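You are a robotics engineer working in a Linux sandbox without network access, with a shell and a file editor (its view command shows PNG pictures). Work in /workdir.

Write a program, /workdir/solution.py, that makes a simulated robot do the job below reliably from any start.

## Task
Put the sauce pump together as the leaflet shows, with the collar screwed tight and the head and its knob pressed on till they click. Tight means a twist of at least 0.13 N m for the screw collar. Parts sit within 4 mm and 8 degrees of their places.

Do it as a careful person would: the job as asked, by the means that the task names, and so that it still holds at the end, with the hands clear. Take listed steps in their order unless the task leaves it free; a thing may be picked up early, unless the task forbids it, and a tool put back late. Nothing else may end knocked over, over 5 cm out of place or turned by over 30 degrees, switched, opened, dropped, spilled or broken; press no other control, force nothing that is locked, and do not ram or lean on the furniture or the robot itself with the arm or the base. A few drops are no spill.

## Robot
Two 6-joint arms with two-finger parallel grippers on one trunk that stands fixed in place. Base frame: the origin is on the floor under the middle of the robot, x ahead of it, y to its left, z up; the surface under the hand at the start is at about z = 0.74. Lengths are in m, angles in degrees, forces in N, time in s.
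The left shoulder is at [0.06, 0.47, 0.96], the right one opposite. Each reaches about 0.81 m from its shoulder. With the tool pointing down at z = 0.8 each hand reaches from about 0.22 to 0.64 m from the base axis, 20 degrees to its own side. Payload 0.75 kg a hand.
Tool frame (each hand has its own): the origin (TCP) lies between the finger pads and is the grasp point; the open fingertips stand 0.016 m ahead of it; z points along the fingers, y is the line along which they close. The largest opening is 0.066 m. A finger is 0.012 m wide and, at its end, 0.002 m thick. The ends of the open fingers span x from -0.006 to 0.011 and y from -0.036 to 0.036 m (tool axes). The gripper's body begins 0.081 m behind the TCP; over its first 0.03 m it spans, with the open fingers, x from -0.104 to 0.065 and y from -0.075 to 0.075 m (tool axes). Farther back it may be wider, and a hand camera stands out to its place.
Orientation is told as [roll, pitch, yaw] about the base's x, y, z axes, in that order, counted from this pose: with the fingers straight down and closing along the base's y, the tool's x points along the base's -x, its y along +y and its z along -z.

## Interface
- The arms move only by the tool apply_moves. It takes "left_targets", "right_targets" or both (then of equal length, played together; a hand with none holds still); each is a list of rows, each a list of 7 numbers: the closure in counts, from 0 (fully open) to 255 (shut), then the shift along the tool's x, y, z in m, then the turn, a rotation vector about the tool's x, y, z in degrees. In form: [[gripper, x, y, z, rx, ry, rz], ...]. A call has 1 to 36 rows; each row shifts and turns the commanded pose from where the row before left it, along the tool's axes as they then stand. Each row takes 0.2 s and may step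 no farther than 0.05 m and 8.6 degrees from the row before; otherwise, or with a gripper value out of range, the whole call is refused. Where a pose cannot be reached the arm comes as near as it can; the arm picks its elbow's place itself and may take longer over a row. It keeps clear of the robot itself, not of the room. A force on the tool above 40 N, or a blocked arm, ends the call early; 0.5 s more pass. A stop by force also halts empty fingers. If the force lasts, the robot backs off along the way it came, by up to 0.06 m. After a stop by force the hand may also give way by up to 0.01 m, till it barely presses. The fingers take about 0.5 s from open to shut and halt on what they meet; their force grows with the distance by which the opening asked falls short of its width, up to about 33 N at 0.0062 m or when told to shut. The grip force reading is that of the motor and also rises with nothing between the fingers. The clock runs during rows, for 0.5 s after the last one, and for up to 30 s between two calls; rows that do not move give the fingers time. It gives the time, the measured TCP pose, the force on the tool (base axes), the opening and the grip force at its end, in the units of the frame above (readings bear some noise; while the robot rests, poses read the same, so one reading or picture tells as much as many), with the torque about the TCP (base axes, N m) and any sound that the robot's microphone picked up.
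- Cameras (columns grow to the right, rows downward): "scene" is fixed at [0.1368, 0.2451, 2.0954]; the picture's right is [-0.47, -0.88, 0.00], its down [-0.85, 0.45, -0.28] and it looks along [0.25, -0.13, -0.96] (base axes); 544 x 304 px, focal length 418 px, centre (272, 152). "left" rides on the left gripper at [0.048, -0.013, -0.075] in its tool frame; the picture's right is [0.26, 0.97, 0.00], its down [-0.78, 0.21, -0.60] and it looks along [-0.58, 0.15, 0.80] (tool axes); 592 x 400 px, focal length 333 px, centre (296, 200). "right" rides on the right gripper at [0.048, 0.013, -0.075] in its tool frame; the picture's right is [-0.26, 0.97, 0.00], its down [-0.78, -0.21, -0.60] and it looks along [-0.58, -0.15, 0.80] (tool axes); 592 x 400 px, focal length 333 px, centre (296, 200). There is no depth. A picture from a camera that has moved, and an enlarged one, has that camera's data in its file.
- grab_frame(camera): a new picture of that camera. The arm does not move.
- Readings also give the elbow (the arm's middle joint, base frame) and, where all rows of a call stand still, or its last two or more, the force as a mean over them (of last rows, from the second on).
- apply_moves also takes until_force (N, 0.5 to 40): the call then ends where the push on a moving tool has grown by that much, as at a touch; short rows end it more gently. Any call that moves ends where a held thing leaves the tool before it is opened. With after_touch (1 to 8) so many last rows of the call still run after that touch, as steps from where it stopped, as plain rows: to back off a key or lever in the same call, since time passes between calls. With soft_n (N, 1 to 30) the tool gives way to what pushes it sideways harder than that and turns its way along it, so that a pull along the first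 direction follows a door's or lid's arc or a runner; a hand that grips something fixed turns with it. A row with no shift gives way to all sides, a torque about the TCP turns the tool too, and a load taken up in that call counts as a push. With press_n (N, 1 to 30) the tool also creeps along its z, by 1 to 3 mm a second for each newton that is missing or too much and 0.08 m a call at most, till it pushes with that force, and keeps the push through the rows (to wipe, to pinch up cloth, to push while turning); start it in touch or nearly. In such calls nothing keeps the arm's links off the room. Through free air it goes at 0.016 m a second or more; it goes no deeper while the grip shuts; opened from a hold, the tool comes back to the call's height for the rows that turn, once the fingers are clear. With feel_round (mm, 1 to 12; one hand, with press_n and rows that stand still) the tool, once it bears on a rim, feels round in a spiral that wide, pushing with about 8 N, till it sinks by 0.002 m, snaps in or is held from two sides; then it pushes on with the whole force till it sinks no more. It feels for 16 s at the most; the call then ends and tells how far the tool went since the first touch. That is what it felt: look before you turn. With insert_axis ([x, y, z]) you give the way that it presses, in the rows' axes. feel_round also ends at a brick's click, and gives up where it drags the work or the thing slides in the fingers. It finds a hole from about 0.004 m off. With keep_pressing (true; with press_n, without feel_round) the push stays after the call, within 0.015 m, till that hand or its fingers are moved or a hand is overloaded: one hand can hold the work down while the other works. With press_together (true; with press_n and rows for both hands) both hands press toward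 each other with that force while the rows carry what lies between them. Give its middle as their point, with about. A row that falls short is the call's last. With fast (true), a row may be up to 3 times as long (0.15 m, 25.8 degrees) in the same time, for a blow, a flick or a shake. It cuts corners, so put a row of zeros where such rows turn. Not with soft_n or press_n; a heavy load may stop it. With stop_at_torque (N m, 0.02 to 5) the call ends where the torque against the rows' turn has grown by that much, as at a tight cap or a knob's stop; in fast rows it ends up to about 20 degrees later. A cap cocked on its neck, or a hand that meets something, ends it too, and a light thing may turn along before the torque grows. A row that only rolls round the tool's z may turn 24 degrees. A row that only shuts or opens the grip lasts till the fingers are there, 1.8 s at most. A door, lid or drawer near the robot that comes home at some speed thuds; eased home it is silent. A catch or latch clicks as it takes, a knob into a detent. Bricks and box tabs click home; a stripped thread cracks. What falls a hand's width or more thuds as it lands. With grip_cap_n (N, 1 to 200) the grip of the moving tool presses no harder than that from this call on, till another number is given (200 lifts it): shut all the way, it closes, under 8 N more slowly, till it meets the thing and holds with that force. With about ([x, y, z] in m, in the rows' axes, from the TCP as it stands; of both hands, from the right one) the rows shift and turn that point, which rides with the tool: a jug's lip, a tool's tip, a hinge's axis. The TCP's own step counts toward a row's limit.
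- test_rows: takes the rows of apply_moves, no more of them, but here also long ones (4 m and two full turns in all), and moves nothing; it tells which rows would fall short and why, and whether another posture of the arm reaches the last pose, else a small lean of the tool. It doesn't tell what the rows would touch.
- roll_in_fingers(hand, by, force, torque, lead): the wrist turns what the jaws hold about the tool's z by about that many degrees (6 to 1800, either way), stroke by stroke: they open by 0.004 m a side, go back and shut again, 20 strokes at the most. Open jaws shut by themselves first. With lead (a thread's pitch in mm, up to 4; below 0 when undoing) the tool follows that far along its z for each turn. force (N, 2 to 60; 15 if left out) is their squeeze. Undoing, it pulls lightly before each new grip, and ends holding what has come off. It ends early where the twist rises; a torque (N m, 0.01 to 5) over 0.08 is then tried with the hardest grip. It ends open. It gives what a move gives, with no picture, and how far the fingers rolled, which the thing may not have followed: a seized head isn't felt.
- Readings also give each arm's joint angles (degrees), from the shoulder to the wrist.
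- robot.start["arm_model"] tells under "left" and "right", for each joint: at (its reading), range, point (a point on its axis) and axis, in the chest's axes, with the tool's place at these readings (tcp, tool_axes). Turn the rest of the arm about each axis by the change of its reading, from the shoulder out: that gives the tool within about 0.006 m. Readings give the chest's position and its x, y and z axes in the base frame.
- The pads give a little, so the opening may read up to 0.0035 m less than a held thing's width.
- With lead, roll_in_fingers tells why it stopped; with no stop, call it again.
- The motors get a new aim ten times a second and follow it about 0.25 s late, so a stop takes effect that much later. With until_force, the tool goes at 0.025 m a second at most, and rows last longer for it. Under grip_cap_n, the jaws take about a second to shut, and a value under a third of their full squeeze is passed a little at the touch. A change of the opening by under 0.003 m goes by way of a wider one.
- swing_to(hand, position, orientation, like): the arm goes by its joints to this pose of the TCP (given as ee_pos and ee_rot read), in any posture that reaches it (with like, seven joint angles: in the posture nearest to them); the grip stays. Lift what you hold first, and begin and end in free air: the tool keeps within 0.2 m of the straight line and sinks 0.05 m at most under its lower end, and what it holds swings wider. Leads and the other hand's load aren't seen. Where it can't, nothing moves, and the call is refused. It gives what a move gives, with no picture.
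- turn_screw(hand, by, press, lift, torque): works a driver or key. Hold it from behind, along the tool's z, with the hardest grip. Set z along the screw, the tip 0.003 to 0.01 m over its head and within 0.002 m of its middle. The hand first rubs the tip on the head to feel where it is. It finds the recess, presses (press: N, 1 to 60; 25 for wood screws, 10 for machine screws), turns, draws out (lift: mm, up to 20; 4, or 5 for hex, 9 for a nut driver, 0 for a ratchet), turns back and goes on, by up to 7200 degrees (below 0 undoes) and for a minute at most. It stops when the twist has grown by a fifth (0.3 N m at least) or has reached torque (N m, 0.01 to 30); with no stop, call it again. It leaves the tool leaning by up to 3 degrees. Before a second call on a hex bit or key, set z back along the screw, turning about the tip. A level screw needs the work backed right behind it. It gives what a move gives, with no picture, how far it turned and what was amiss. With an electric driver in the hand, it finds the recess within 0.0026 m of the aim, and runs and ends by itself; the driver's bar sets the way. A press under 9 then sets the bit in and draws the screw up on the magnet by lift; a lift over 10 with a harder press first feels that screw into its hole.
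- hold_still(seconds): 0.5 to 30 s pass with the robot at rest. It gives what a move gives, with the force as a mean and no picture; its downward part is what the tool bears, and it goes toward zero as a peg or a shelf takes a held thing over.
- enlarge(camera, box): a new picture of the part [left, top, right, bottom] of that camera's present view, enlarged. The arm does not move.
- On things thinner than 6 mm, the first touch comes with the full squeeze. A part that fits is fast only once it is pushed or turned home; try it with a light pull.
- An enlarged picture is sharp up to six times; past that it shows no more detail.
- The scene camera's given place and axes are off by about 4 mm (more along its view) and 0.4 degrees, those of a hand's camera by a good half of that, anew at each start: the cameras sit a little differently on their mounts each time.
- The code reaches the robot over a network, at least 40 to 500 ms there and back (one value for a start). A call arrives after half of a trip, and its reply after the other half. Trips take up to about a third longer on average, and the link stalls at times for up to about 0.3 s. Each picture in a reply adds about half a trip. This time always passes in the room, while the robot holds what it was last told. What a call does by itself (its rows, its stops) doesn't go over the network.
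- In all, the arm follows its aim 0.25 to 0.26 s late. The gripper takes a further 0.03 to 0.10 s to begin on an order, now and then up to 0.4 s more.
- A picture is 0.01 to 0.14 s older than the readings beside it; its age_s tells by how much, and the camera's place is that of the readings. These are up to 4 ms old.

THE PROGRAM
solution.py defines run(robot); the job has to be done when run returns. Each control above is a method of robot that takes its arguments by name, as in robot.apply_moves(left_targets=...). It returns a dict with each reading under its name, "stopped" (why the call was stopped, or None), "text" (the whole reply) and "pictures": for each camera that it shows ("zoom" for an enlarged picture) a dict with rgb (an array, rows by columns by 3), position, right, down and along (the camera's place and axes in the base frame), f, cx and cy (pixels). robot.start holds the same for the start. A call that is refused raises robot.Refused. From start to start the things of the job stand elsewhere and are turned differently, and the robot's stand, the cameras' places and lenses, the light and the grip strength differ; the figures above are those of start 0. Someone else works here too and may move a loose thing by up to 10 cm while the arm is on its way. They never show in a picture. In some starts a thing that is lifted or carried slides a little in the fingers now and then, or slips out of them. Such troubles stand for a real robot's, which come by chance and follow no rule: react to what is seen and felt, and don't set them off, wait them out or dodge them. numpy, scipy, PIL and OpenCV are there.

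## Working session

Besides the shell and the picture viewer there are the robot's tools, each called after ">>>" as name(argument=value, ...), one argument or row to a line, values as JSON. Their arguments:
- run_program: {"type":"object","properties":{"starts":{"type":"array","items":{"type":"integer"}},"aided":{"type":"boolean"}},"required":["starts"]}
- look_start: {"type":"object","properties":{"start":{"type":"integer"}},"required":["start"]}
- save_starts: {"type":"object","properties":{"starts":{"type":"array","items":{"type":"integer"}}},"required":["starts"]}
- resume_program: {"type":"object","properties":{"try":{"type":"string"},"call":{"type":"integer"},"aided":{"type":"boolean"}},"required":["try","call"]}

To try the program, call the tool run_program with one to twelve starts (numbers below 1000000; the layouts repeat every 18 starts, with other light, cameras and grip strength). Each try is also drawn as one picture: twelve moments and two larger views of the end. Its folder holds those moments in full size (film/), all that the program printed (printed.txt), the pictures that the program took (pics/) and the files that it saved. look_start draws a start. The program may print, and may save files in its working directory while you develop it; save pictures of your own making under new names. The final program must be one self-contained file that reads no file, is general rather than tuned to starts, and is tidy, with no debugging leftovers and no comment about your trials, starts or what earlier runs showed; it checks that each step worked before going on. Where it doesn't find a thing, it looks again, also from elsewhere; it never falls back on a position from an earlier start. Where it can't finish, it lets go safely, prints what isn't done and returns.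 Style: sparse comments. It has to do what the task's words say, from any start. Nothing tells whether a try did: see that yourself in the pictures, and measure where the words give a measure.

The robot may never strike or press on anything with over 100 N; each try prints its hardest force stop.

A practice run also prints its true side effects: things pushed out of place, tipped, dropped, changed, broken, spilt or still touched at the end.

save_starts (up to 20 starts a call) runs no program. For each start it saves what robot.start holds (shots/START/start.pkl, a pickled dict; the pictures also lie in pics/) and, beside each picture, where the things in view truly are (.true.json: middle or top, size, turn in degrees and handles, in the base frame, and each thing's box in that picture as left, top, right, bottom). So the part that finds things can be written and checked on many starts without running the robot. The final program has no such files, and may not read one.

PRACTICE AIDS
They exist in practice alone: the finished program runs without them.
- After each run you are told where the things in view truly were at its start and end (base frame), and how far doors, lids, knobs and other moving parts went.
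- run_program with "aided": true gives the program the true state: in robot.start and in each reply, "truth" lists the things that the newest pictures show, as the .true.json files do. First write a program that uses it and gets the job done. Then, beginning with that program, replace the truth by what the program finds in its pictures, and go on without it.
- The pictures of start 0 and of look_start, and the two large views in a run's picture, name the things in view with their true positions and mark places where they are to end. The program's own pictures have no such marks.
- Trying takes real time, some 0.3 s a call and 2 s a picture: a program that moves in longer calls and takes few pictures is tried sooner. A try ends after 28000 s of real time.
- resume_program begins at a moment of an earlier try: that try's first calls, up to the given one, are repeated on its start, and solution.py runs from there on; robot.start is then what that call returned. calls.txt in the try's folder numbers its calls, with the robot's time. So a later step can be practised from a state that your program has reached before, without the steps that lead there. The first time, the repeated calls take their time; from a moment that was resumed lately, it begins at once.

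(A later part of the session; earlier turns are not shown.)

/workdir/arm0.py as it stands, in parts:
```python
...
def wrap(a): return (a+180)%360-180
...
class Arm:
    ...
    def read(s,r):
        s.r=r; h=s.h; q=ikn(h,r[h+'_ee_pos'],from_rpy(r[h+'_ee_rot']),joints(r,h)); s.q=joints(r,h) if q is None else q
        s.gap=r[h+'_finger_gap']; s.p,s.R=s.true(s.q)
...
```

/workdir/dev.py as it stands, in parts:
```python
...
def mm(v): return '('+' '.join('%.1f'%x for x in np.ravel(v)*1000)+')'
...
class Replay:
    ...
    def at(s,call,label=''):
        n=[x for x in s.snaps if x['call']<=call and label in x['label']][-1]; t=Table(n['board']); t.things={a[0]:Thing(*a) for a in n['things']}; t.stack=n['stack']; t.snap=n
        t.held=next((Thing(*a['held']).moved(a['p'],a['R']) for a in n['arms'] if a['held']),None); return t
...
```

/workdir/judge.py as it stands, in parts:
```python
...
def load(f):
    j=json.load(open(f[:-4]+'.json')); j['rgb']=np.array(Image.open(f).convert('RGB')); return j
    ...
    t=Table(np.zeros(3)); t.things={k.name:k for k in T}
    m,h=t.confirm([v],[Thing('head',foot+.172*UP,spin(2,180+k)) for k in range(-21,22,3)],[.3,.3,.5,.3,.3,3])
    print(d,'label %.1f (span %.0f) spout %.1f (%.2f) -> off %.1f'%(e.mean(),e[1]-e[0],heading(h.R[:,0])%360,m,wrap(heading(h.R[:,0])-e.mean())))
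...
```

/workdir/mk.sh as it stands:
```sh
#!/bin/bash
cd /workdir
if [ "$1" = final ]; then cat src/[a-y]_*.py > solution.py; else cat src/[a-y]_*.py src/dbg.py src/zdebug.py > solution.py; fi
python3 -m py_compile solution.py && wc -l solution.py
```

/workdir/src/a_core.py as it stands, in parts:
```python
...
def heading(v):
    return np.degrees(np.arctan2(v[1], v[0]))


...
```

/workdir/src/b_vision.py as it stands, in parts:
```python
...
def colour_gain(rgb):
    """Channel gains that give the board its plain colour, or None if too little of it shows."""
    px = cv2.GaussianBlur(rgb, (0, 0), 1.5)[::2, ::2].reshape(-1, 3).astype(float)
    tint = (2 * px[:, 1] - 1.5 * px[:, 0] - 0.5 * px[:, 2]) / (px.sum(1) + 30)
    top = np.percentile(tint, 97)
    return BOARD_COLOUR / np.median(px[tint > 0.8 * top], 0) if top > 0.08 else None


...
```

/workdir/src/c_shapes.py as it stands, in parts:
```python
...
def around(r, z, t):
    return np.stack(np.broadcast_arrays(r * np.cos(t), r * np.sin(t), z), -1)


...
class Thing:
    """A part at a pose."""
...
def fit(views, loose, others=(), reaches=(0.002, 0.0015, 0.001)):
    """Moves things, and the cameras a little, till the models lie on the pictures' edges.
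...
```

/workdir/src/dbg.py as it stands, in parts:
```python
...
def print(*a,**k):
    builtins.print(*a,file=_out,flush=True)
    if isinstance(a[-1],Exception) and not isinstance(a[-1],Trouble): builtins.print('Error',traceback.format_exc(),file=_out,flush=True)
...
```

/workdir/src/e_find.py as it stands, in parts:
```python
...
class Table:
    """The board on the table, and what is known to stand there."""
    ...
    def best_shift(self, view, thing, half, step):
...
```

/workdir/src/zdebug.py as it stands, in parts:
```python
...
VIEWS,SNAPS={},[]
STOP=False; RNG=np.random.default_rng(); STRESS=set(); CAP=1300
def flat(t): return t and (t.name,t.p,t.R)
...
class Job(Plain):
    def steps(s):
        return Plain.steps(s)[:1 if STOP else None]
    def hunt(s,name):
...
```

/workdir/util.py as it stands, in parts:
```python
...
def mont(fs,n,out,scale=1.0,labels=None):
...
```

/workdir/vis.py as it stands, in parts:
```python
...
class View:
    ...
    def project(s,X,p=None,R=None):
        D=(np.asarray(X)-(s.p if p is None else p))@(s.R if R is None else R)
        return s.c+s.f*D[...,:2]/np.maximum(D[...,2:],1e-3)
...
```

View /workdir/pics/m1.png

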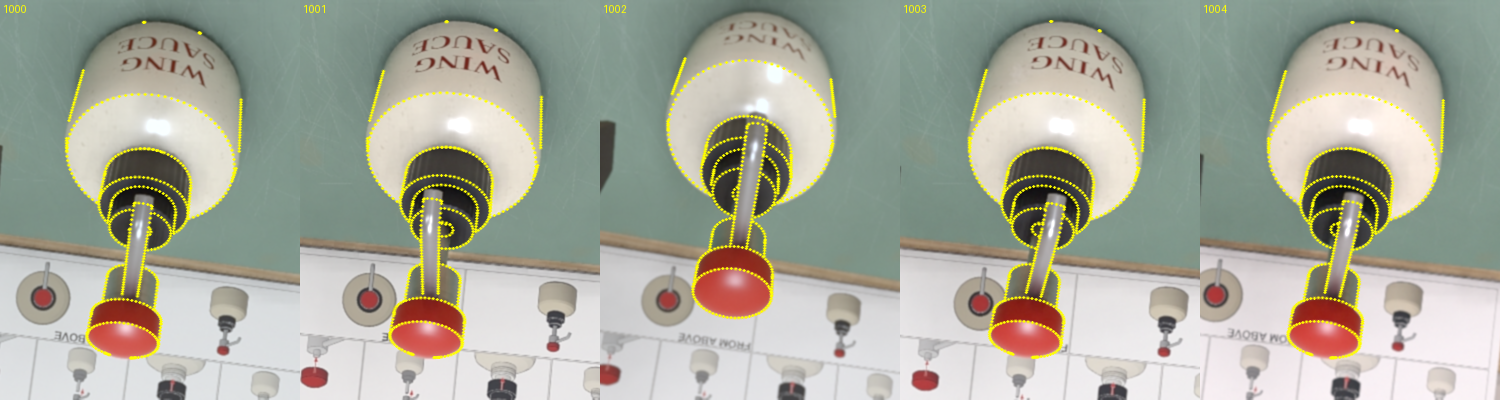

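>>> run_program(
  starts=[1005,1006,1007,1008,1009],
)

```text
start 1005: the program ran to its end; ended at 941 s after 514 calls; force stops 0; side effects: none; picture: runs/059_start1005/film.png
truly, at the start (base frame, m): pump barrel middle [0.337, 0.149, 0.796], turned -31.0 degrees; valve ball middle [0.443, 0.146, 0.758], turned 30.0 degrees; pump spring middle [0.49, 0.162, 0.78], turned -105.0 degrees; pump plunger middle [0.535, 0.25, 0.8], turned -90.0 degrees; screw collar middle [0.565, -0.262, 0.771], turned 83.0 degrees; pump head middle [0.391, -0.24, 0.761], turned 76.0 degrees; push knob middle [0.479, -0.333, 0.76], turned -124.0 degrees; sauce crock middle [0.505, 0.01, 0.804], turned -90.0 degrees; green prep board middle [0.535, 0.01, 0.749], turned -90.0 degrees; brown drumette middle [0.47, -0.438, 0.758], turned -176.0 degrees; yellow drumette middle [0.47, -0.499, 0.759], turned -2.0 degrees; oblong dish middle [0.47, -0.5, 0.746], turned 180.0 degrees; red drumette middle [0.47, -0.562, 0.758], turned 176.0 degrees
truly, at the end (base frame, m): pump plunger middle [0.502, 0.011, 0.888], turned -154.0 degrees; screw collar middle [0.501, 0.012, 0.862], turned 36.0 degrees; pump head middle [0.468, 0.013, 0.94], turned -93.0 degrees; push knob middle [0.502, 0.011, 0.958], turned -27.0 degrees; yellow drumette middle [0.47, -0.499, 0.759], turned -2.0 degrees; brown drumette middle [0.47, -0.438, 0.758], turned -176.0 degrees; oblong dish middle [0.47, -0.5, 0.746], turned 180.0 degrees; red drumette middle [0.47, -0.562, 0.758], turned 176.0 degrees; dip tub middle [0.51, -0.7, 0.756], turned -90.0 degrees

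start 1006: the program ran to its end; ended at 1010 s after 543 calls; force stops 0; side effects: none; picture: runs/059_start1006/film.png
truly, at the start (base frame, m): pump barrel middle [0.493, 0.32, 0.806], turned -122.0 degrees; valve ball middle [0.388, 0.069, 0.758], turned -24.0 degrees; pump spring middle [0.476, 0.202, 0.78], turned -16.0 degrees; pump plunger middle [0.535, 0.25, 0.8], turned -90.0 degrees; screw collar middle [0.546, -0.158, 0.771], turned -14.0 degrees; pump head middle [0.403, -0.008, 0.768], turned -165.0 degrees; push knob middle [0.482, -0.246, 0.76], turned 86.0 degrees; sauce crock middle [0.505, 0.01, 0.804], turned -90.0 degrees; green prep board middle [0.535, 0.01, 0.749], turned -90.0 degrees; brown drumette middle [0.47, -0.438, 0.758], turned -176.0 degrees
truly, at the end (base frame, m): pump plunger middle [0.504, 0.007, 0.888], turned -88.0 degrees; screw collar middle [0.503, 0.007, 0.862], turned -66.0 degrees; pump head middle [0.47, 0.008, 0.94], turned -91.0 degrees; push knob middle [0.504, 0.007, 0.958], turned 26.0 degrees; yellow drumette middle [0.47, -0.499, 0.759], turned -2.0 degrees; brown drumette middle [0.47, -0.438, 0.758], turned -176.0 degrees; oblong dish middle [0.47, -0.5, 0.746], turned -180.0 degrees; red drumette middle [0.47, -0.562, 0.758], turned 176.0 degrees

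start 1007: the program ran to its end; ended at 1033 s after 537 calls; force stops 0; side effects: none; picture: runs/059_start1007/film.png
truly, at the start (base frame, m): pump barrel middle [0.626, -0.047, 0.806], turned 0.0 degrees; valve ball middle [0.482, -0.074, 0.758], turned 25.0 degrees; pump spring middle [0.473, 0.229, 0.78], turned -115.0 degrees; pump plunger middle [0.535, 0.25, 0.8], turned -90.0 degrees; screw collar middle [0.343, 0.081, 0.761], turned 29.0 degrees; pump head middle [0.468, -0.2, 0.768], turned 103.0 degrees; push knob middle [0.546, -0.288, 0.76], turned -104.0 degrees; sauce crock middle [0.505, 0.01, 0.804], turned -90.0 degrees; brown drumette middle [0.47, -0.438, 0.758], turned -176.0 degrees; green prep board middle [0.535, 0.01, 0.749], turned -90.0 degrees; yellow drumette middle [0.47, -0.499, 0.759], turned -2.0 degrees; oblong dish middle [0.47, -0.5, 0.746], turned 180.0 degrees
truly, at the end (base frame, m): pump plunger middle [0.5, 0.01, 0.888], turned -149.0 degrees; screw collar middle [0.501, 0.01, 0.862], turned -10.0 degrees; pump head middle [0.467, 0.01, 0.94], turned -91.0 degrees; push knob middle [0.501, 0.009, 0.958], turned -124.0 degrees; yellow drumette middle [0.47, -0.499, 0.759], turned -2.0 degrees; brown drumette middle [0.47, -0.438, 0.758], turned -176.0 degrees; oblong dish middle [0.47, -0.5, 0.746], turned 180.0 degrees; red drumette middle [0.47, -0.562, 0.758], turned 176.0 degrees

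start 1008: the program ran to its end; ended at 861 s after 452 calls; force stops 0; side effects: none; picture: runs/059_start1008/film.png
truly, at the start (base frame, m): pump barrel middle [0.628, -0.06, 0.806], turned 133.0 degrees; valve ball middle [0.549, 0.345, 0.758], turned -34.0 degrees; pump spring middle [0.343, 0.125, 0.77], turned -33.0 degrees; pump plunger middle [0.535, 0.25, 0.8], turned -90.0 degrees; screw collar middle [0.525, 0.169, 0.771], turned -20.0 degrees; pump head middle [0.507, -0.213, 0.768], turned -5.0 degrees; push knob middle [0.353, 0.001, 0.75], turned 101.0 degrees; sauce crock middle [0.505, 0.01, 0.804], turned -90.0 degrees; green prep board middle [0.535, 0.01, 0.749], turned -90.0 degrees
truly, at the end (base frame, m): pump plunger middle [0.503, 0.007, 0.888], turned -96.0 degrees; screw collar middle [0.503, 0.007, 0.862], turned -43.0 degrees; pump head middle [0.47, 0.01, 0.94], turned -94.0 degrees; push knob middle [0.503, 0.007, 0.958], turned 83.0 degrees; yellow drumette middle [0.47, -0.499, 0.759], turned -2.0 degrees; brown drumette middle [0.47, -0.438, 0.758], turned -176.0 degrees; oblong dish middle [0.47, -0.5, 0.746], turned -180.0 degrees; red drumette middle [0.47, -0.562, 0.758], turned 176.0 degrees; dip tub middle [0.51, -0.7, 0.756], turned -90.0 degrees

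start 1009: the program ran to its end; ended at 1237 s after 691 calls; force stops 0; side effects: none; picture: runs/059_start1009/film.png
truly, at the start (base frame, m): pump barrel middle [0.64, 0.273, 0.806], turned 2.0 degrees; valve ball middle [0.406, 0.333, 0.758], turned 142.0 degrees; pump spring middle [0.478, 0.248, 0.78], turned 99.0 degrees; pump plunger middle [0.535, 0.35, 0.8], turned -90.0 degrees; screw collar middle [0.398, -0.173, 0.771], turned -141.0 degrees; pump head middle [0.541, -0.19, 0.768], turned -19.0 degrees; push knob middle [0.586, -0.058, 0.76], turned -31.0 degrees; sauce crock middle [0.505, 0.11, 0.804], turned -90.0 degrees; brown drumette middle [0.47, -0.338, 0.758], turned -176.0 degrees; green prep board middle [0.535, 0.11, 0.749], turned -90.0 degrees; yellow drumette middle [0.47, -0.399, 0.759], turned -2.0 degrees; oblong dish middle [0.47, -0.4, 0.746], turned 180.0 degrees
truly, at the end (base frame, m): pump plunger middle [0.501, 0.11, 0.888], turned -126.0 degrees; screw collar middle [0.502, 0.111, 0.862], turned -147.0 degrees; pump head middle [0.468, 0.112, 0.939], turned -94.0 degrees; push knob middle [0.501, 0.109, 0.958], turned -62.0 degrees
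trouble: the right arm does not reach
```

```bash
cd /workdir; cp solution.py solution_final059.py; python3 judge.py 1005,.502,.011 1006,.504,.007 1007,.501,.010 1008,.503,.007 1009,.501,.110
cat > pat.py <<'E'
import re,sys,glob
for s in sys.argv[1:]:
    L=[l.split() for l in open(glob.glob('/workdir/runs/*_start%s/calls.txt'%s)[-1])]
    t=''.join({'apply_moves':'.','enlarge':'E','grab_frame':'G','swing_to':'s'}[l[3]] for l in L)
    print(s,re.sub(r'\.{4,}',lambda m:'(%d)'%len(m.group()),t[45:]), 'surveys at',[(m.start()+1,len(re.findall('[EG]',t[:m.start()]))) for m in re.finditer('GEEEE',t)])
E
python3 pat.py 1005 1006 1007 1008 1009 1000
```

```text
runs/059_start1005 label 174.8 (span 61) spout 175.8 (0.55) -> off 1.0
runs/059_start1006 label 178.8 (span 62) spout 179.3 (0.63) -> off 0.5
runs/059_start1007 label 178.2 (span 62) spout 180.6 (0.61) -> off 2.4
runs/059_start1008 label 176.1 (span 62) spout 176.2 (0.56) -> off 0.1
runs/059_start1009 label 176.5 (span 57) spout 175.6 (0.71) -> off -0.9
1005 (8)E.EG(9)E.EG(12)E..E.E(8)E.EG...E.EG(5)E..E.E(9)E.EG(5)E.EG(9)E..E.E(9)E.EG(6)E.EG(11)E..E.E(9)E.EG(4)E.EG.E.EG..E.EG(4)E.EG(15)E(4)G(7)G(7)G(6)G(7)G(6)G(7)G...E.E.E.E.E.E.E.E.E.E.E.E.E.E...G(4)E.E.E.E.E.E.E.E.E.E.E.E.E.E...G...E.E.E.E.E.E.E(6)E..E.E(9)E.EG(6)E.EG(14)E..E.E(8)E..EG(7)E.EG(11)E..E.E(12)E.E(12)E.E. surveys at [(3, 0)]
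1006 .E(12)E.EG(10)E.EG(9)E..E.E(9)E.EG..E.EG(5)E..E.E(9)E.EG(7)E.EG(13)E..E.E(11)E.EG(8)E.EG(7)E..E.E(10)E.EG..E.EG..E.EG(10)E(4)G(6)G(6)G(6)G(7)G(7)G(6)G(6)G..E.E.E.E.E.E.E.E.E.E.E.E.E...G..E.E.E.E.E(6)E..E.E(7)G(8)E.E(11)E.EG(8)E.EG(22)E.EG(6)E.EG(19)E..E.E(12)E.EG(9)E.EG(14)E..E.E(13)E.E(15)E.E. surveys at [(3, 0)]
1007 .E(9)E.EG(4)E.EG(8)E..E.E(10)E.EG..E.EG(5)E..E.E(9)E.EG(10)E.EG...E.EG(13)E..E.E(12)E.EG(4)E.EG(5)E.EG(9)E..E.E(8)E.EG..E.EG..E.EG(4)E.EG(9)E(4)G(7)G(6)G(6)G(7)G(8)G(6)G(7)G(7)E.E.E.E.E.E.E.E.E.E.E.E.E.E.E...G...E.E.E.E.E.E.E.E.E...G(4)E.E.E.E(6)E..E.E(8)G(9)E.E(9)E.EG(12)E.EG(16)E..E.E(9)E.EG(7)E.EG(4)E.EG(7)E..E.E(14)E.E. surveys at [(3, 0)]
1008 (11)E.EG(6)E.EG(7)E..E.E(9)E.EG..E.EG(5)E..E.E(9)E.EG(5)E.EG(7)E..E.E(10)E.EG(8)E.EG...E.EG(8)E..E.E(8)E.EG..E.EG..E.EG(11)E(4)G(6)G(6)G(8)G(6)G(6)G(6)G(6)G..E.E.E.E.E.E.E.E.E.E.E.E.E...G..E.E.E.E.E.E.E.E.E.E.E(6)E..E.E(9)E.EG(6)E.EG(16)E..E.E(9)E.EG(9)E.EG(7)E..E.E(11)E.E. surveys at [(3, 0)]
1009 E(11)E.EG(8)E.EG(13)E..E.E(13)E.EG..E.EG(5)E..E.E(10)E.EG(5)E.EG...E.EG(7)E..E.E(9)E.EG(4)E.EG(8)E..E.E(6)G(11)E.E(10)E.EG..E.EG..E.EG(14)E(4)G(7)G(9)G(6)G(7)G(7)G(6)G(8)G(4)E.E.E.E.E.E.E.E.E.E.E.E.E...G(4)E.E.E.E.E.E.E(6)E..E.E(12)E.EG(13)E.EG(12)E.EG...GEEEEEEEE.G(11)E.EG.E(9)G(12)E.E(19)E.EG(10)E.EG(9)E..E.E(13)E.EG(13)E.EG(12)E.EG(12)E.EG(12)E.EG(12)E.EG(12)E.EG(8)E..E.E(12)E.E. surveys at [(4, 0), (443, 118)]
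1000 .E(12)E.EG(12)E.EG(9)E..E.E(8)E.EG(4)E.EG(5)E..E.E(10)E.EG...E.EG(15)E..E.E(9)E.EG(5)E.EG(7)E..E.EG.GEEEEEEEEEE.E.E(8)E.EG...E.EG(4)E.EG(8)E(4)G(6)G(6)G(6)G(6)G(6)G(6)G(6)G(6)G...E.E.E.E.E.E.E.E.E.E.E.E.E...G...E.E.E.E.E.E.E.E.E.E.E(6)E..E.E(5)G(8)E.E(13)E.EG...E.EG(18)E..E.E(13)E.EG(11)E.EG(7)E..E.E(12)E.E. surveys at [(3, 0), (205, 64)]
```

View /workdir/pics/m1.png

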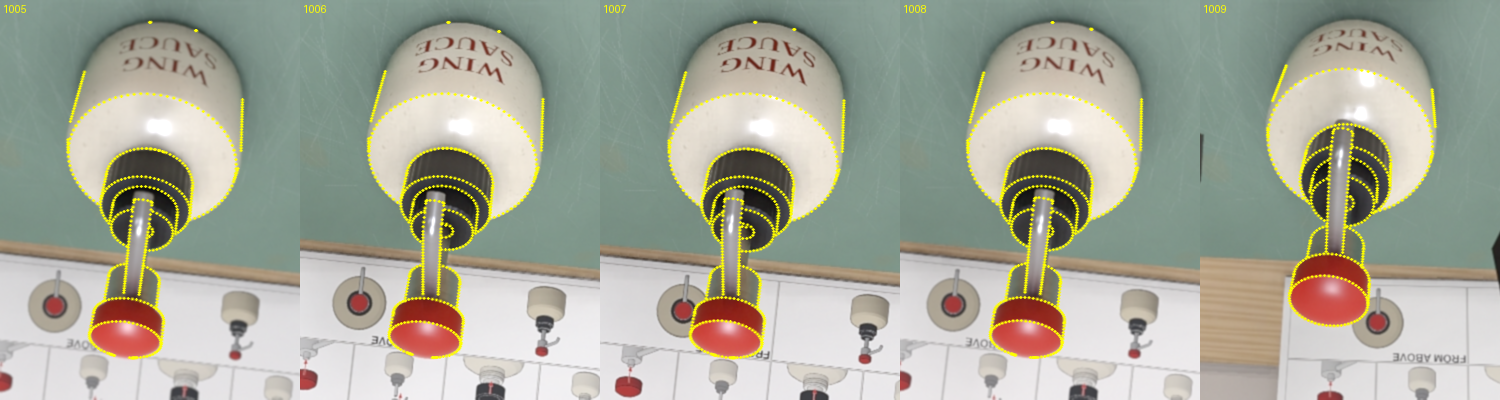

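```bash
cd /workdir && cat > peers.py <<'E'
exec(open('dev.py').read())
ims=[];labs=[]
for s in sys.argv[1:]:
    d=glob.glob('runs/*_start'+s)[-1]
    fs=sorted((f for f in glob.glob(d+'/pics/*.png') if '/000_' not in f),key=lambda f:int(f.split('/')[-1].split('_')[0]))
    for k,f in enumerate(fs[:110]):
        j=json.load(open(f[:-4]+'.json')); p=j['position']
        if 'zoom' in f and abs(p[2]-1.012)<.03 and .47<p[0]<.59 and j['f']>900 and (abs(p[1]-.01)<.04 or abs(p[1]-.11)<.04 or abs(p[1]+.09)<.04):
            ims.append(cv2.resize(np.array(Image.open(f).convert('RGB')),(237,160))); labs.append(s)
mont(ims,6,'pics/m1.png',labels=labs)
E
python3 peers.py 1000 1001 1002 1003 1004 1005 1006 1007 1008 1009
cat > shw.py <<'E'
exec(open('dev.py').read())
ims=[];labs=[]
for a in sys.argv[1:]:
    s,ks=a.split(':'); d=glob.glob('runs/*_start'+s)[-1]
    fs=sorted((f for f in glob.glob(d+'/pics/*.png') if '/000_' not in f),key=lambda f:int(f.split('/')[-1].split('_')[0]))
    for k in ks.split(','): ims.append(cv2.resize(np.array(Image.open(fs[int(k)-1]).convert('RGB')),(444,280))); labs.append(s+':'+k)
mont(ims,4,'pics/m2.png',labels=labs)
E
python3 shw.py 1000:1,62,64,65 1009:111,116,117,118
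```

```text
(no output)
```

View /workdir/pics/m1.png

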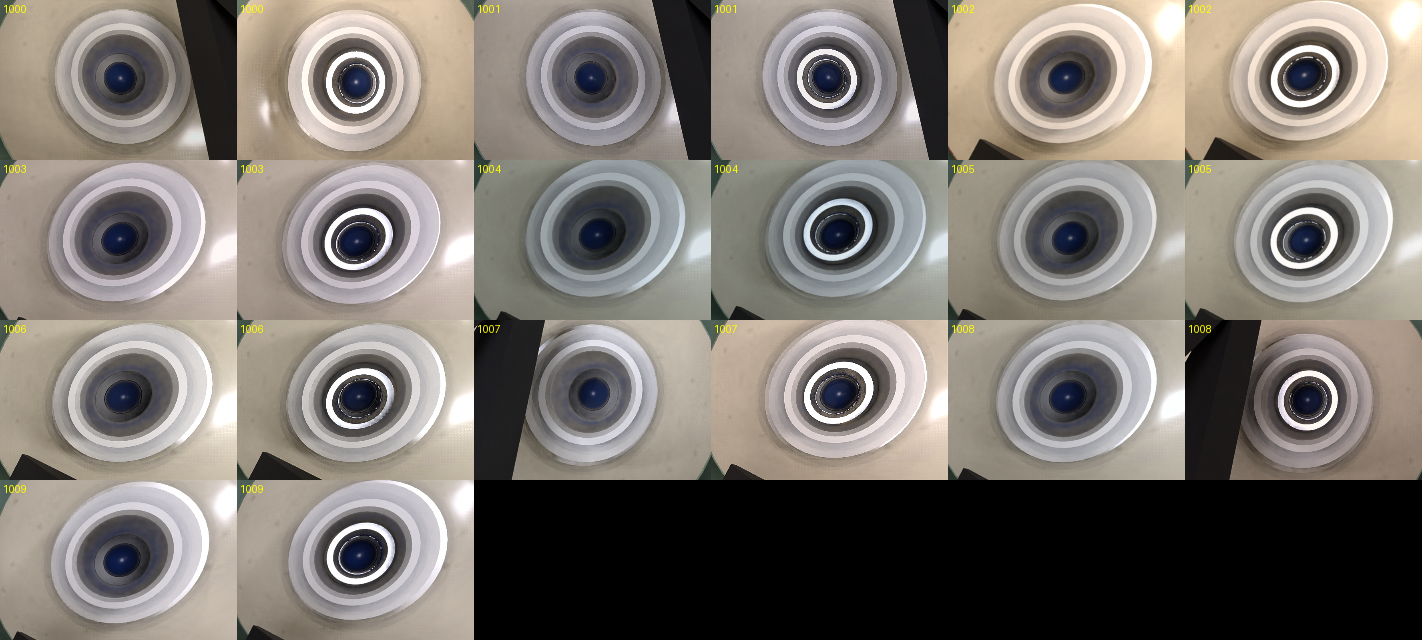

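View /workdir/pics/m2.png

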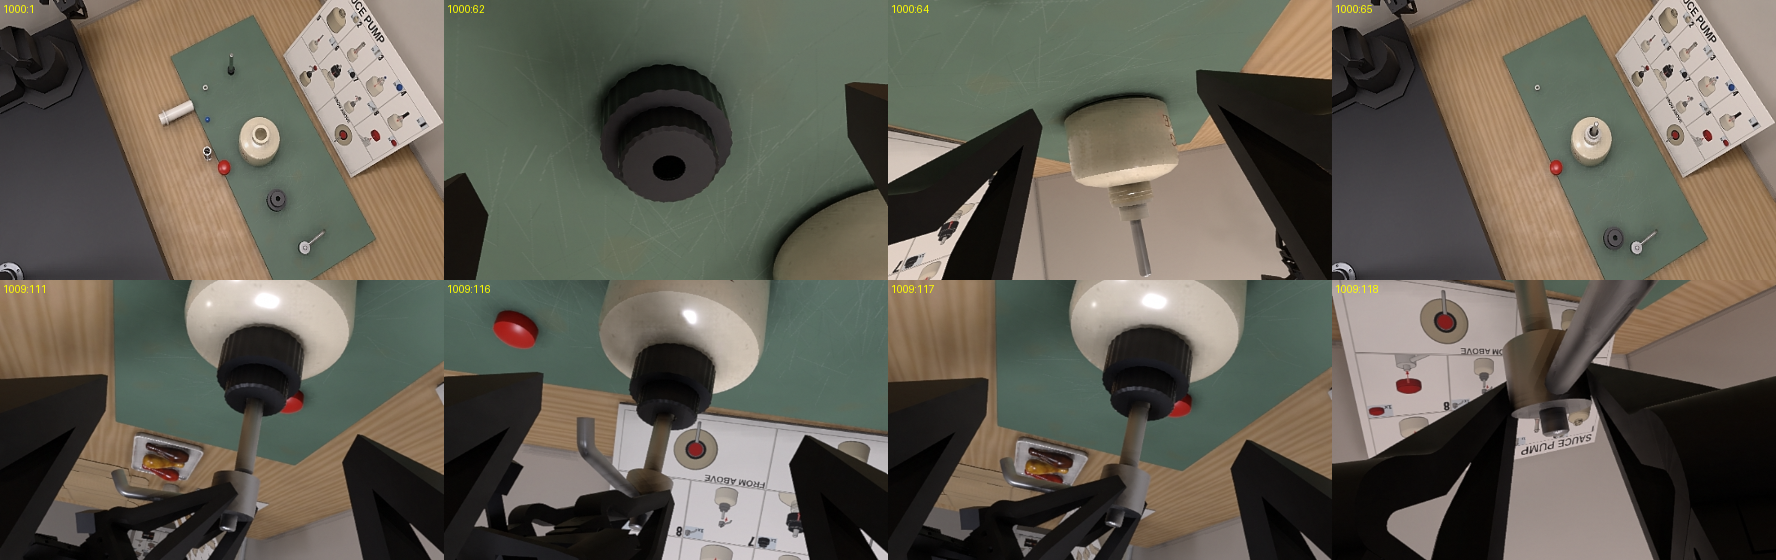

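>>> run_program(
  starts=[1010,1011,1012,1013],
)

```text
start 1010: the program ran to its end; ended at 939 s after 512 calls; force stops 0; side effects: none; picture: runs/060_start1010/film.png
truly, at the start (base frame, m): pump barrel middle [0.304, 0.197, 0.759], turned -87.0 degrees; pump spring middle [0.56, 0.13, 0.78], turned -56.0 degrees; pump plunger middle [0.535, 0.25, 0.8], turned -90.0 degrees; screw collar middle [0.336, 0.071, 0.761], turned -162.0 degrees; pump head middle [0.498, -0.333, 0.768], turned -53.0 degrees; push knob middle [0.391, -0.075, 0.76], turned -163.0 degrees; sauce crock middle [0.505, 0.01, 0.804], turned -90.0 degrees; green prep board middle [0.535, 0.01, 0.749], turned -90.0 degrees
truly, at the end (base frame, m): pump plunger middle [0.482, 0.008, 0.888], turned -127.0 degrees; screw collar middle [0.483, 0.007, 0.862], turned 101.0 degrees; pump head middle [0.452, 0.022, 0.94], turned -114.0 degrees; push knob middle [0.482, 0.008, 0.958], turned 153.0 degrees; yellow drumette middle [0.47, -0.499, 0.759], turned -2.0 degrees; brown drumette middle [0.47, -0.438, 0.758], turned -176.0 degrees; oblong dish middle [0.47, -0.5, 0.746], turned -180.0 degrees; red drumette middle [0.47, -0.562, 0.758], turned 176.0 degrees; dip tub middle [0.51, -0.7, 0.756], turned -90.0 degrees

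start 1011: the program ran to its end; ended at 937 s after 510 calls; force stops 0; side effects: none; picture: runs/060_start1011/film.png
truly, at the start (base frame, m): pump barrel middle [0.62, 0.329, 0.806], turned -96.0 degrees; valve ball middle [0.521, 0.215, 0.758], turned -108.0 degrees; pump spring middle [0.387, 0.225, 0.77], turned 2.0 degrees; pump plunger middle [0.585, 0.25, 0.8], turned -90.0 degrees; screw collar middle [0.439, -0.182, 0.771], turned -86.0 degrees; pump head middle [0.693, -0.06, 0.768], turned 148.0 degrees; push knob middle [0.51, -0.242, 0.76], turned -90.0 degrees; sauce crock middle [0.555, 0.01, 0.804], turned -90.0 degrees; green prep board middle [0.585, 0.01, 0.749], turned -90.0 degrees; brown drumette middle [0.52, -0.438, 0.758], turned -176.0 degrees
truly, at the end (base frame, m): pump plunger middle [0.553, 0.011, 0.888], turned -155.0 degrees; screw collar middle [0.554, 0.011, 0.862], turned 169.0 degrees; pump head middle [0.52, 0.013, 0.941], turned -93.0 degrees; push knob middle [0.553, 0.011, 0.959], turned -159.0 degrees; yellow drumette middle [0.52, -0.499, 0.759], turned -2.0 degrees; brown drumette middle [0.52, -0.438, 0.758], turned -176.0 degrees; oblong dish middle [0.52, -0.5, 0.746], turned -180.0 degrees; red drumette middle [0.52, -0.562, 0.758], turned 176.0 degrees

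start 1012: the program ran to its end; ended at 801 s after 443 calls; force stops 0; side effects: none; picture: runs/060_start1012/film.png
truly, at the start (base frame, m): pump barrel middle [0.515, 0.283, 0.806], turned 50.0 degrees; valve ball middle [0.42, 0.13, 0.758], turned 9.0 degrees; pump spring middle [0.335, 0.234, 0.77], turned -116.0 degrees; pump plunger middle [0.535, 0.35, 0.8], turned -90.0 degrees; screw collar middle [0.415, -0.011, 0.771], turned 47.0 degrees; pump head middle [0.341, -0.103, 0.758], turned -7.0 degrees; push knob middle [0.409, -0.149, 0.76], turned 142.0 degrees; sauce crock middle [0.505, 0.11, 0.804], turned -90.0 degrees; green prep board middle [0.535, 0.11, 0.749], turned -90.0 degrees; brown drumette middle [0.47, -0.338, 0.758], turned -176.0 degrees; yellow drumette middle [0.47, -0.399, 0.759], turned -2.0 degrees; oblong dish middle [0.47, -0.4, 0.746], turned 180.0 degrees
truly, at the end (base frame, m): pump plunger middle [0.504, 0.111, 0.888], turned -142.0 degrees; screw collar middle [0.504, 0.111, 0.862], turned 3.0 degrees; pump head middle [0.471, 0.113, 0.94], turned -92.0 degrees; push knob middle [0.504, 0.112, 0.958], turned 157.0 degrees; yellow drumette middle [0.47, -0.399, 0.759], turned -2.0 degrees; red drumette middle [0.47, -0.462, 0.758], turned 176.0 degrees; oblong dish middle [0.47, -0.4, 0.746], turned 180.0 degrees; brown drumette middle [0.47, -0.338, 0.758], turned -176.0 degrees; dip tub middle [0.51, -0.6, 0.756], turned -90.0 degrees

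start 1013: the program ran to its end; ended at 826 s after 428 calls; force stops 0; side effects: none; picture: runs/060_start1013/film.png
truly, at the start (base frame, m): pump barrel middle [0.411, 0.307, 0.806], turned 78.0 degrees; valve ball middle [0.376, 0.215, 0.758], turned 99.0 degrees; pump spring middle [0.466, -0.105, 0.78], turned 87.0 degrees; pump plunger middle [0.535, 0.25, 0.8], turned -90.0 degrees; screw collar middle [0.378, 0.007, 0.771], turned 119.0 degrees; pump head middle [0.411, -0.307, 0.768], turned 15.0 degrees; push knob middle [0.505, -0.319, 0.76], turned -109.0 degrees; sauce crock middle [0.505, 0.01, 0.804], turned -90.0 degrees; green prep board middle [0.535, 0.01, 0.749], turned -90.0 degrees; brown drumette middle [0.47, -0.438, 0.758], turned -176.0 degrees
truly, at the end (base frame, m): pump plunger middle [0.502, 0.009, 0.888], turned -153.0 degrees; screw collar middle [0.502, 0.01, 0.862], turned 54.0 degrees; pump head middle [0.469, 0.011, 0.94], turned -94.0 degrees; push knob middle [0.502, 0.009, 0.958], turned -151.0 degrees
```

```bash
cd /workdir; python3 judge.py 1010,.482,.008 1011,.553,.011 1012,.504,.111 1013,.502,.009; python3 pat.py 1010 1011 1012 1013; python3 - <<'E'
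import glob
fs=sorted((f for f in glob.glob('/workdir/runs/060_start1010/pics/*.png') if '/000_' not in f),key=lambda f:int(f.split('/')[-1].split('_')[0]))
print(' '.join('%d%s'%(k+1,f.split('_')[-1][0]) for k,f in enumerate(fs) if 'zoom' not in f),len(fs))
E
```

```text
runs/060_start1010 label 152.5 (span 56) spout 162.5 (0.31) -> off 10.0
runs/060_start1011 label 177.5 (span 62) spout 174.8 (0.61) -> off -2.7
runs/060_start1012 label 177.0 (span 62) spout 176.6 (0.74) -> off -0.5
runs/060_start1013 label 176.0 (span 60) spout 175.8 (0.58) -> off -0.2
1010 (8)E.EG(10)E.EG(8)E..E.E(11)E.EG(5)E.EG(5)E..E.E(10)E.EG(7)E.EG(9)E..E.E(10)E.EG(5)E.EG(7)E..E.E(9)E.EG..E.EG..E.EG(5)E.EG(7)E(4)G(8)G(9)G(9)G(8)G(12)G(11)G(9)G(9)E.E.E.E.E.E.E.E.E.E.E.E...G(10)E.E...G(6)E.E...G(6)E.E.E.E.E.E.E(6)E..E.E(11)E.EG(9)E.EG(10)E..E.E(12)E.EG(8)E.EG(6)E..E.E(11)E.E. surveys at [(3, 0)]
1011 (9)E.EG(9)E.EG(7)E..E.E(8)E.EG..E.EG(5)E..E.EG(8)E.EG(8)E.EG(12)E..E.E(9)E.EG(10)E.EG(4)E.EG(14)E..E.E(11)E.EG..E.EG..E.EG(5)E.EG(9)E(4)G(6)G(7)G(6)G(6)G(6)G(6)G(6)G...E.E.E.E.E.E.E.E.E.E.E.E.E.E...G...E.E.E.E.E.E.E.E.E.E(6)E..E.E(7)G(10)E.E(10)E.EG...E.EG(10)E..E.E(8)E.EG(5)E.EG(8)E..E.E(14)E.E(16)E.E. surveys at [(3, 0)]
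1012 (9)E.EG(4)E.EG(7)E..E.E(8)E.EG..E.EG(6)E..E.E(9)E.EG(4)E.EG(8)E..E.E(8)E.EG(9)E.EG(7)E..E.E(8)E.EG(4)E.EG..E.EG(7)E(4)G(6)G(6)G(6)G(7)G(7)G(6)G(7)G...E.E.E.E.E.E.E.E.E.E.E.E.E...G(4)E.E.E.E.E.E(6)E.E.E(16)E.EG(5)E.EG(18)E..E.E(13)E.EG(5)E.EG(9)E..E.E(14)E.E. surveys at [(3, 0)]
1013 .E(9)E.EG(5)E.EG(7)E..E.E(8)E.EG..E.EG(5)E..E.E(8)E.EG(5)E.EG(7)E...E.E(8)E.EG(8)E.EG(10)E..E.E(8)E.EG...E.EG..E.EG(11)E(4)G(6)G(6)G(6)G(6)G(6)G(7)G(7)G(4)E.E.E.E.E.E.E.E.E.E.E.E.E.E...G(4)E.E.E.E.E.E.E.E.E(6)E..E.E(11)E.EG(8)E.EG(15)E..E.E(8)E.EG...E.EG(7)E..E.E. surveys at [(4, 0)]
1s 6l 7l 8l 9l 10l 11l 12l 13r 14r 15r 16r 17r 18r 19r 24l 27l 33l 36l 42l 45l 51l 54l 60r 63r 66r 69r 71l 72l 73l 74l 75l 76l 77l 78l 91l 94l 97l 110r 113r 119l 122l 127
```

View /workdir/runs/060_start1010/film.png

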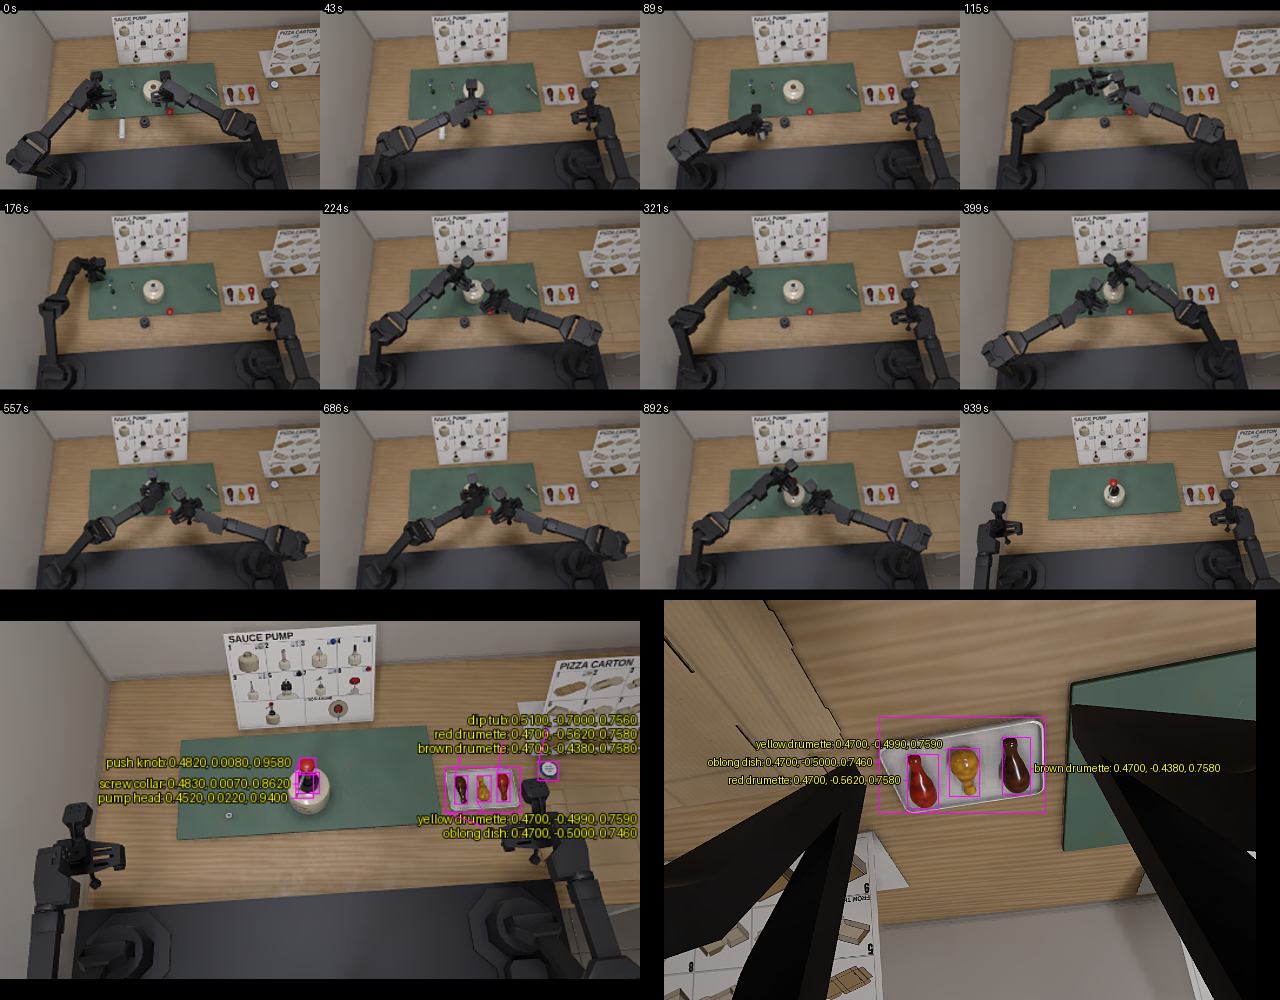

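```bash
cd /workdir && sed -i 's/range(-21,22,3)/range(-39,22,3)/' judge.py && python3 judge.py 1010,.482,.008 && cat > trk.py <<'E'
exec(open('dev.py').read())
def load(f):
    j=json.load(open(f[:-4]+'.json')); j['rgb']=np.array(Image.open(f).convert('RGB')); return j
d=glob.glob('runs/*_start'+sys.argv[1])[-1]
fs=sorted((f for f in glob.glob(d+'/pics/*.png') if '/000_' not in f),key=lambda f:int(f.split('/')[-1].split('_')[0]))
t=Table(np.array([.535,.01,0])); c=Thing('crock',[.5,.01,.75]); inks=[]
for k in range(int(sys.argv[2]),int(sys.argv[3])+1):
    p=load(fs[k-1])
    if 'zoom' not in fs[k-1]: print(k,'G',mm(p['position'])); inks=[]; continue
    v=View(p,colour_gain(p['rgb'])); v.doubt=np.array([1,1,3,1,1,1.])
    c=t.best_shift(v,c,.05,.002)[1]
    (c,),(sh,)=fit([v],[(c,c.top,[3,3,3,1,1,0])],[],(.006,.004,.002,.001))
    turn,z=np.meshgrid(np.arange(0,360,.5),np.arange(.016,.058,.001))
    r,g,_=cv2.split(v.at(v.rgb,v.project(c.at(around(.06,z,np.radians(turn)))))+1)
    pl=[cv2.morphologyEx(x,cv2.MORPH_CLOSE,np.ones((1,15),np.uint8)) for x in (r,g)]
    ink=(g<.88*pl[1])&(r/pl[0]>1.03*g/pl[1])&(abs(wrap(turn-heading(v.p-c.p)))<58); e=np.percentile(turn[ink],[.5,99.5]) if ink.sum()>50 else (0,0)
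    inks.append(ink); print(k,mm(c.top),'%.2f'%sh,e,ink.sum()); c=Thing('crock',c.p*[1,1,0]+[0,0,.75])
E
python3 trk.py 1010 70 105; python3 shw.py 1010:71,73,75,77,78,91,94,97,79,90,93,104
```

```text
runs/060_start1010 label 152.5 (span 56) spout 155.4 (0.62) -> off 2.9
70 (479.8 15.6 857.8) 0.03 (0, 0) 0
71 G (420.9 -24.4 909.9)
72 G (417.8 -23.7 913.4)
73 G (416.9 -22.9 909.3)
74 G (418.3 -23.4 911.7)
75 G (416.7 -22.6 911.9)
76 G (416.5 -22.2 909.7)
77 G (414.3 -21.6 907.5)
78 G (414.2 -23.3 908.6)
79 (471.2 -3.4 857.8) 0.23 [157.5  256.64] 194
80 (469.6 -11.1 856.6) 0.23 [151.6 253.6] 161
81 (492.3 3.4 857.0) 0.45 [150. 195.] 1097
82 (485.1 2.4 856.5) 0.28 [151.  195.5] 704
83 (492.6 4.4 857.1) 0.44 [150.5 194.5] 1075
84 (486.3 1.4 855.4) 0.40 [150.5 194.5] 748
85 (490.4 2.5 855.9) 0.49 [150.5 194. ] 920
86 (484.5 -2.8 854.2) 0.36 [150.     261.4175] 634
87 (492.1 4.9 856.5) 0.45 [150.5 195.5] 1061
88 (491.1 6.1 856.8) 0.48 [151.    197.305] 1079
89 (487.9 5.2 856.1) 0.47 [151.  197.5] 836
90 (492.3 5.4 856.6) 0.48 [150.5 195.5] 1118
91 G (404.8 -24.1 906.6)
92 (484.8 2.1 854.2) 0.30 [150.5    195.2975] 682
93 (477.8 3.3 856.0) 0.26 [151.5 194. ] 900
94 G (404.9 -23.2 907.0)
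95 (478.2 1.1 853.3) 0.27 [151.  207.6] 923
96 (471.9 0.2 855.8) 0.26 [151.    245.025] 780
97 G (399.1 -24.9 909.0)
98 (441.6 -15.2 857.8) 0.17 [155.6025 238.8975] 642
99 (427.9 -21.6 855.9) 0.15 [157.18 233.  ] 673
100 (439.2 -16.3 857.3) 0.15 [160.5 238. ] 650
101 (481.8 1.6 856.1) 0.46 [151.  184.5] 815
102 (475.7 0.8 855.0) 0.32 [151. 185.] 730
103 (469.6 -3.4 854.0) 0.24 [152.  258.5] 842
104 (477.1 -2.4 854.9) 0.38 [152. 261.] 601
105 (490.1 7.4 852.0) 0.27 (0, 0) 11
```

View /workdir/pics/m2.png

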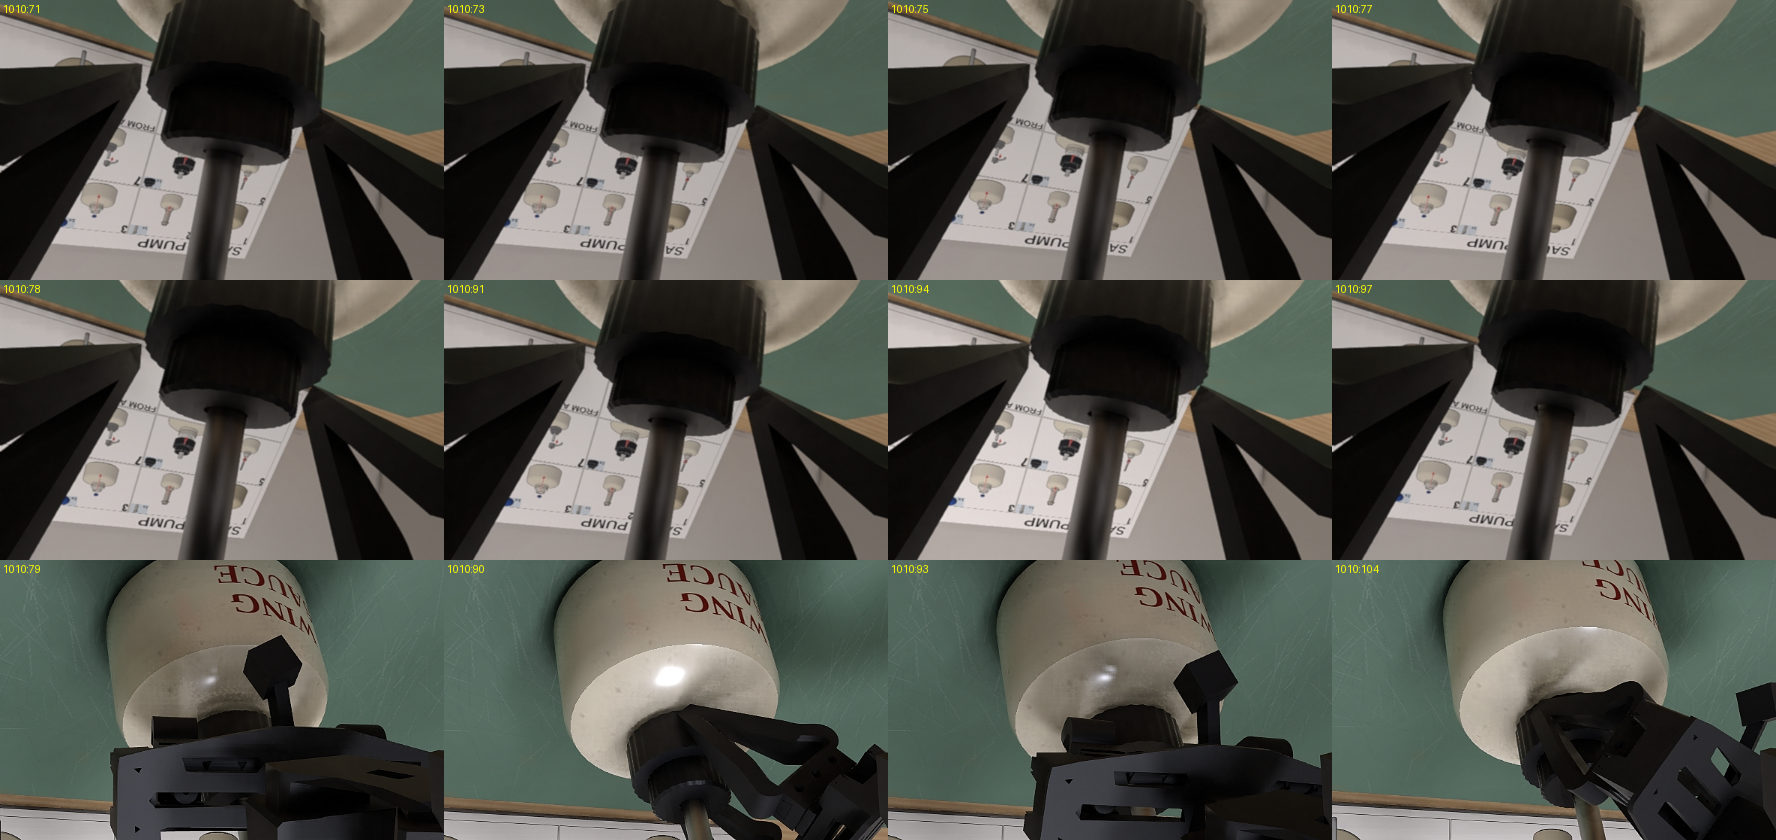

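```bash
cd /workdir && sed -i 's/return Plain.steps(s)\[:1 if STOP else None\]/return Plain.steps(s)[:STOP or None]/; s/^STOP=False;/STOP=14;/' src/zdebug.py && ./mk.sh && cat an70.py src/dbg.py
```

```text
2262 solution.py
import pickle,sys
run,a,b,arm=sys.argv[1],int(sys.argv[2]),int(sys.argv[3]),sys.argv[4]; names=sys.argv[5:]
L=pickle.load(open('runs/%s/log.pkl'%run,'rb'))
for i,(n,k,r) in list(enumerate(L))[a-1:b]:
    T={t['name'].split()[-1]:t for t in r.get('truth',[])}
    if arm+'_ee_pos' in r: print(i+1,n[:5],list(k)[0][:1],r[arm+'_ee_pos'],r[arm+'_ee_rot'],r[arm+'_finger_gap'],r[arm+'_wrist_force'],r[arm+'_moment'][2],(r['stopped'] or '')[:30],r.get('heard',''),end=' ')
    else: print(i+1,n,k.get('camera'),end=' ')
    print(*[(n,T[n]['centre'],T[n]['yaw'],T[n]['tilt']) for n in names if n in T])


import pickle, time as _time, builtins
_out=open('dbg.txt','w')
def print(*a,**k):
    builtins.print(*a,file=_out,flush=True)
    if isinstance(a[-1],Exception) and not isinstance(a[-1],Trouble): builtins.print('Error',traceback.format_exc(),file=_out,flush=True)
CAP=800
class Logged:
    def __init__(s,robot): s._r=robot; s.start=robot.start; s.Refused=robot.Refused; s.log=[]; s.truth={}; s.pics=0; s.note(robot.start)
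    def note(s,r):
        for t in r.get('truth',[]): s.truth[t['name'].split()[-1]]=t
    def __getattr__(s,n):
        def f(**k):
            if len(s.log)>CAP: raise RuntimeError('CAP')
            try: r=getattr(s._r,n)(**k)
            except s.Refused as e: print('   REFUSED',n,e); raise
            s.log.append((n,k,{a:({c:{x:y for x,y in p.items() if x!='rgb'} for c,p in b.items()} if a=='pictures' else b) for a,b in r.items() if a!='text'}))
            s.note(r); s.pics+=len(r.get('pictures',{}))
            ex={a:b for a,b in r.items() if any(w in a for w in ('heard','reach','stopped ','short'))}
            if ex: print('   [%d]'%len(s.log),str(ex)[:130])
            return r
        return f
    def save(s): pickle.dump(s.log,open('log.pkl','wb'))
    def T(s,n): t=s.truth[n]; return '%s %s yaw %s tilt %s'%(n,t['centre'],t['yaw'],t['tilt'])
np.set_printoptions(precision=4,suppress=True,linewidth=160,)
def mm(v): return '('+' '.join('%.1f'%x for x in np.ravel(v)*1000)+')'
```

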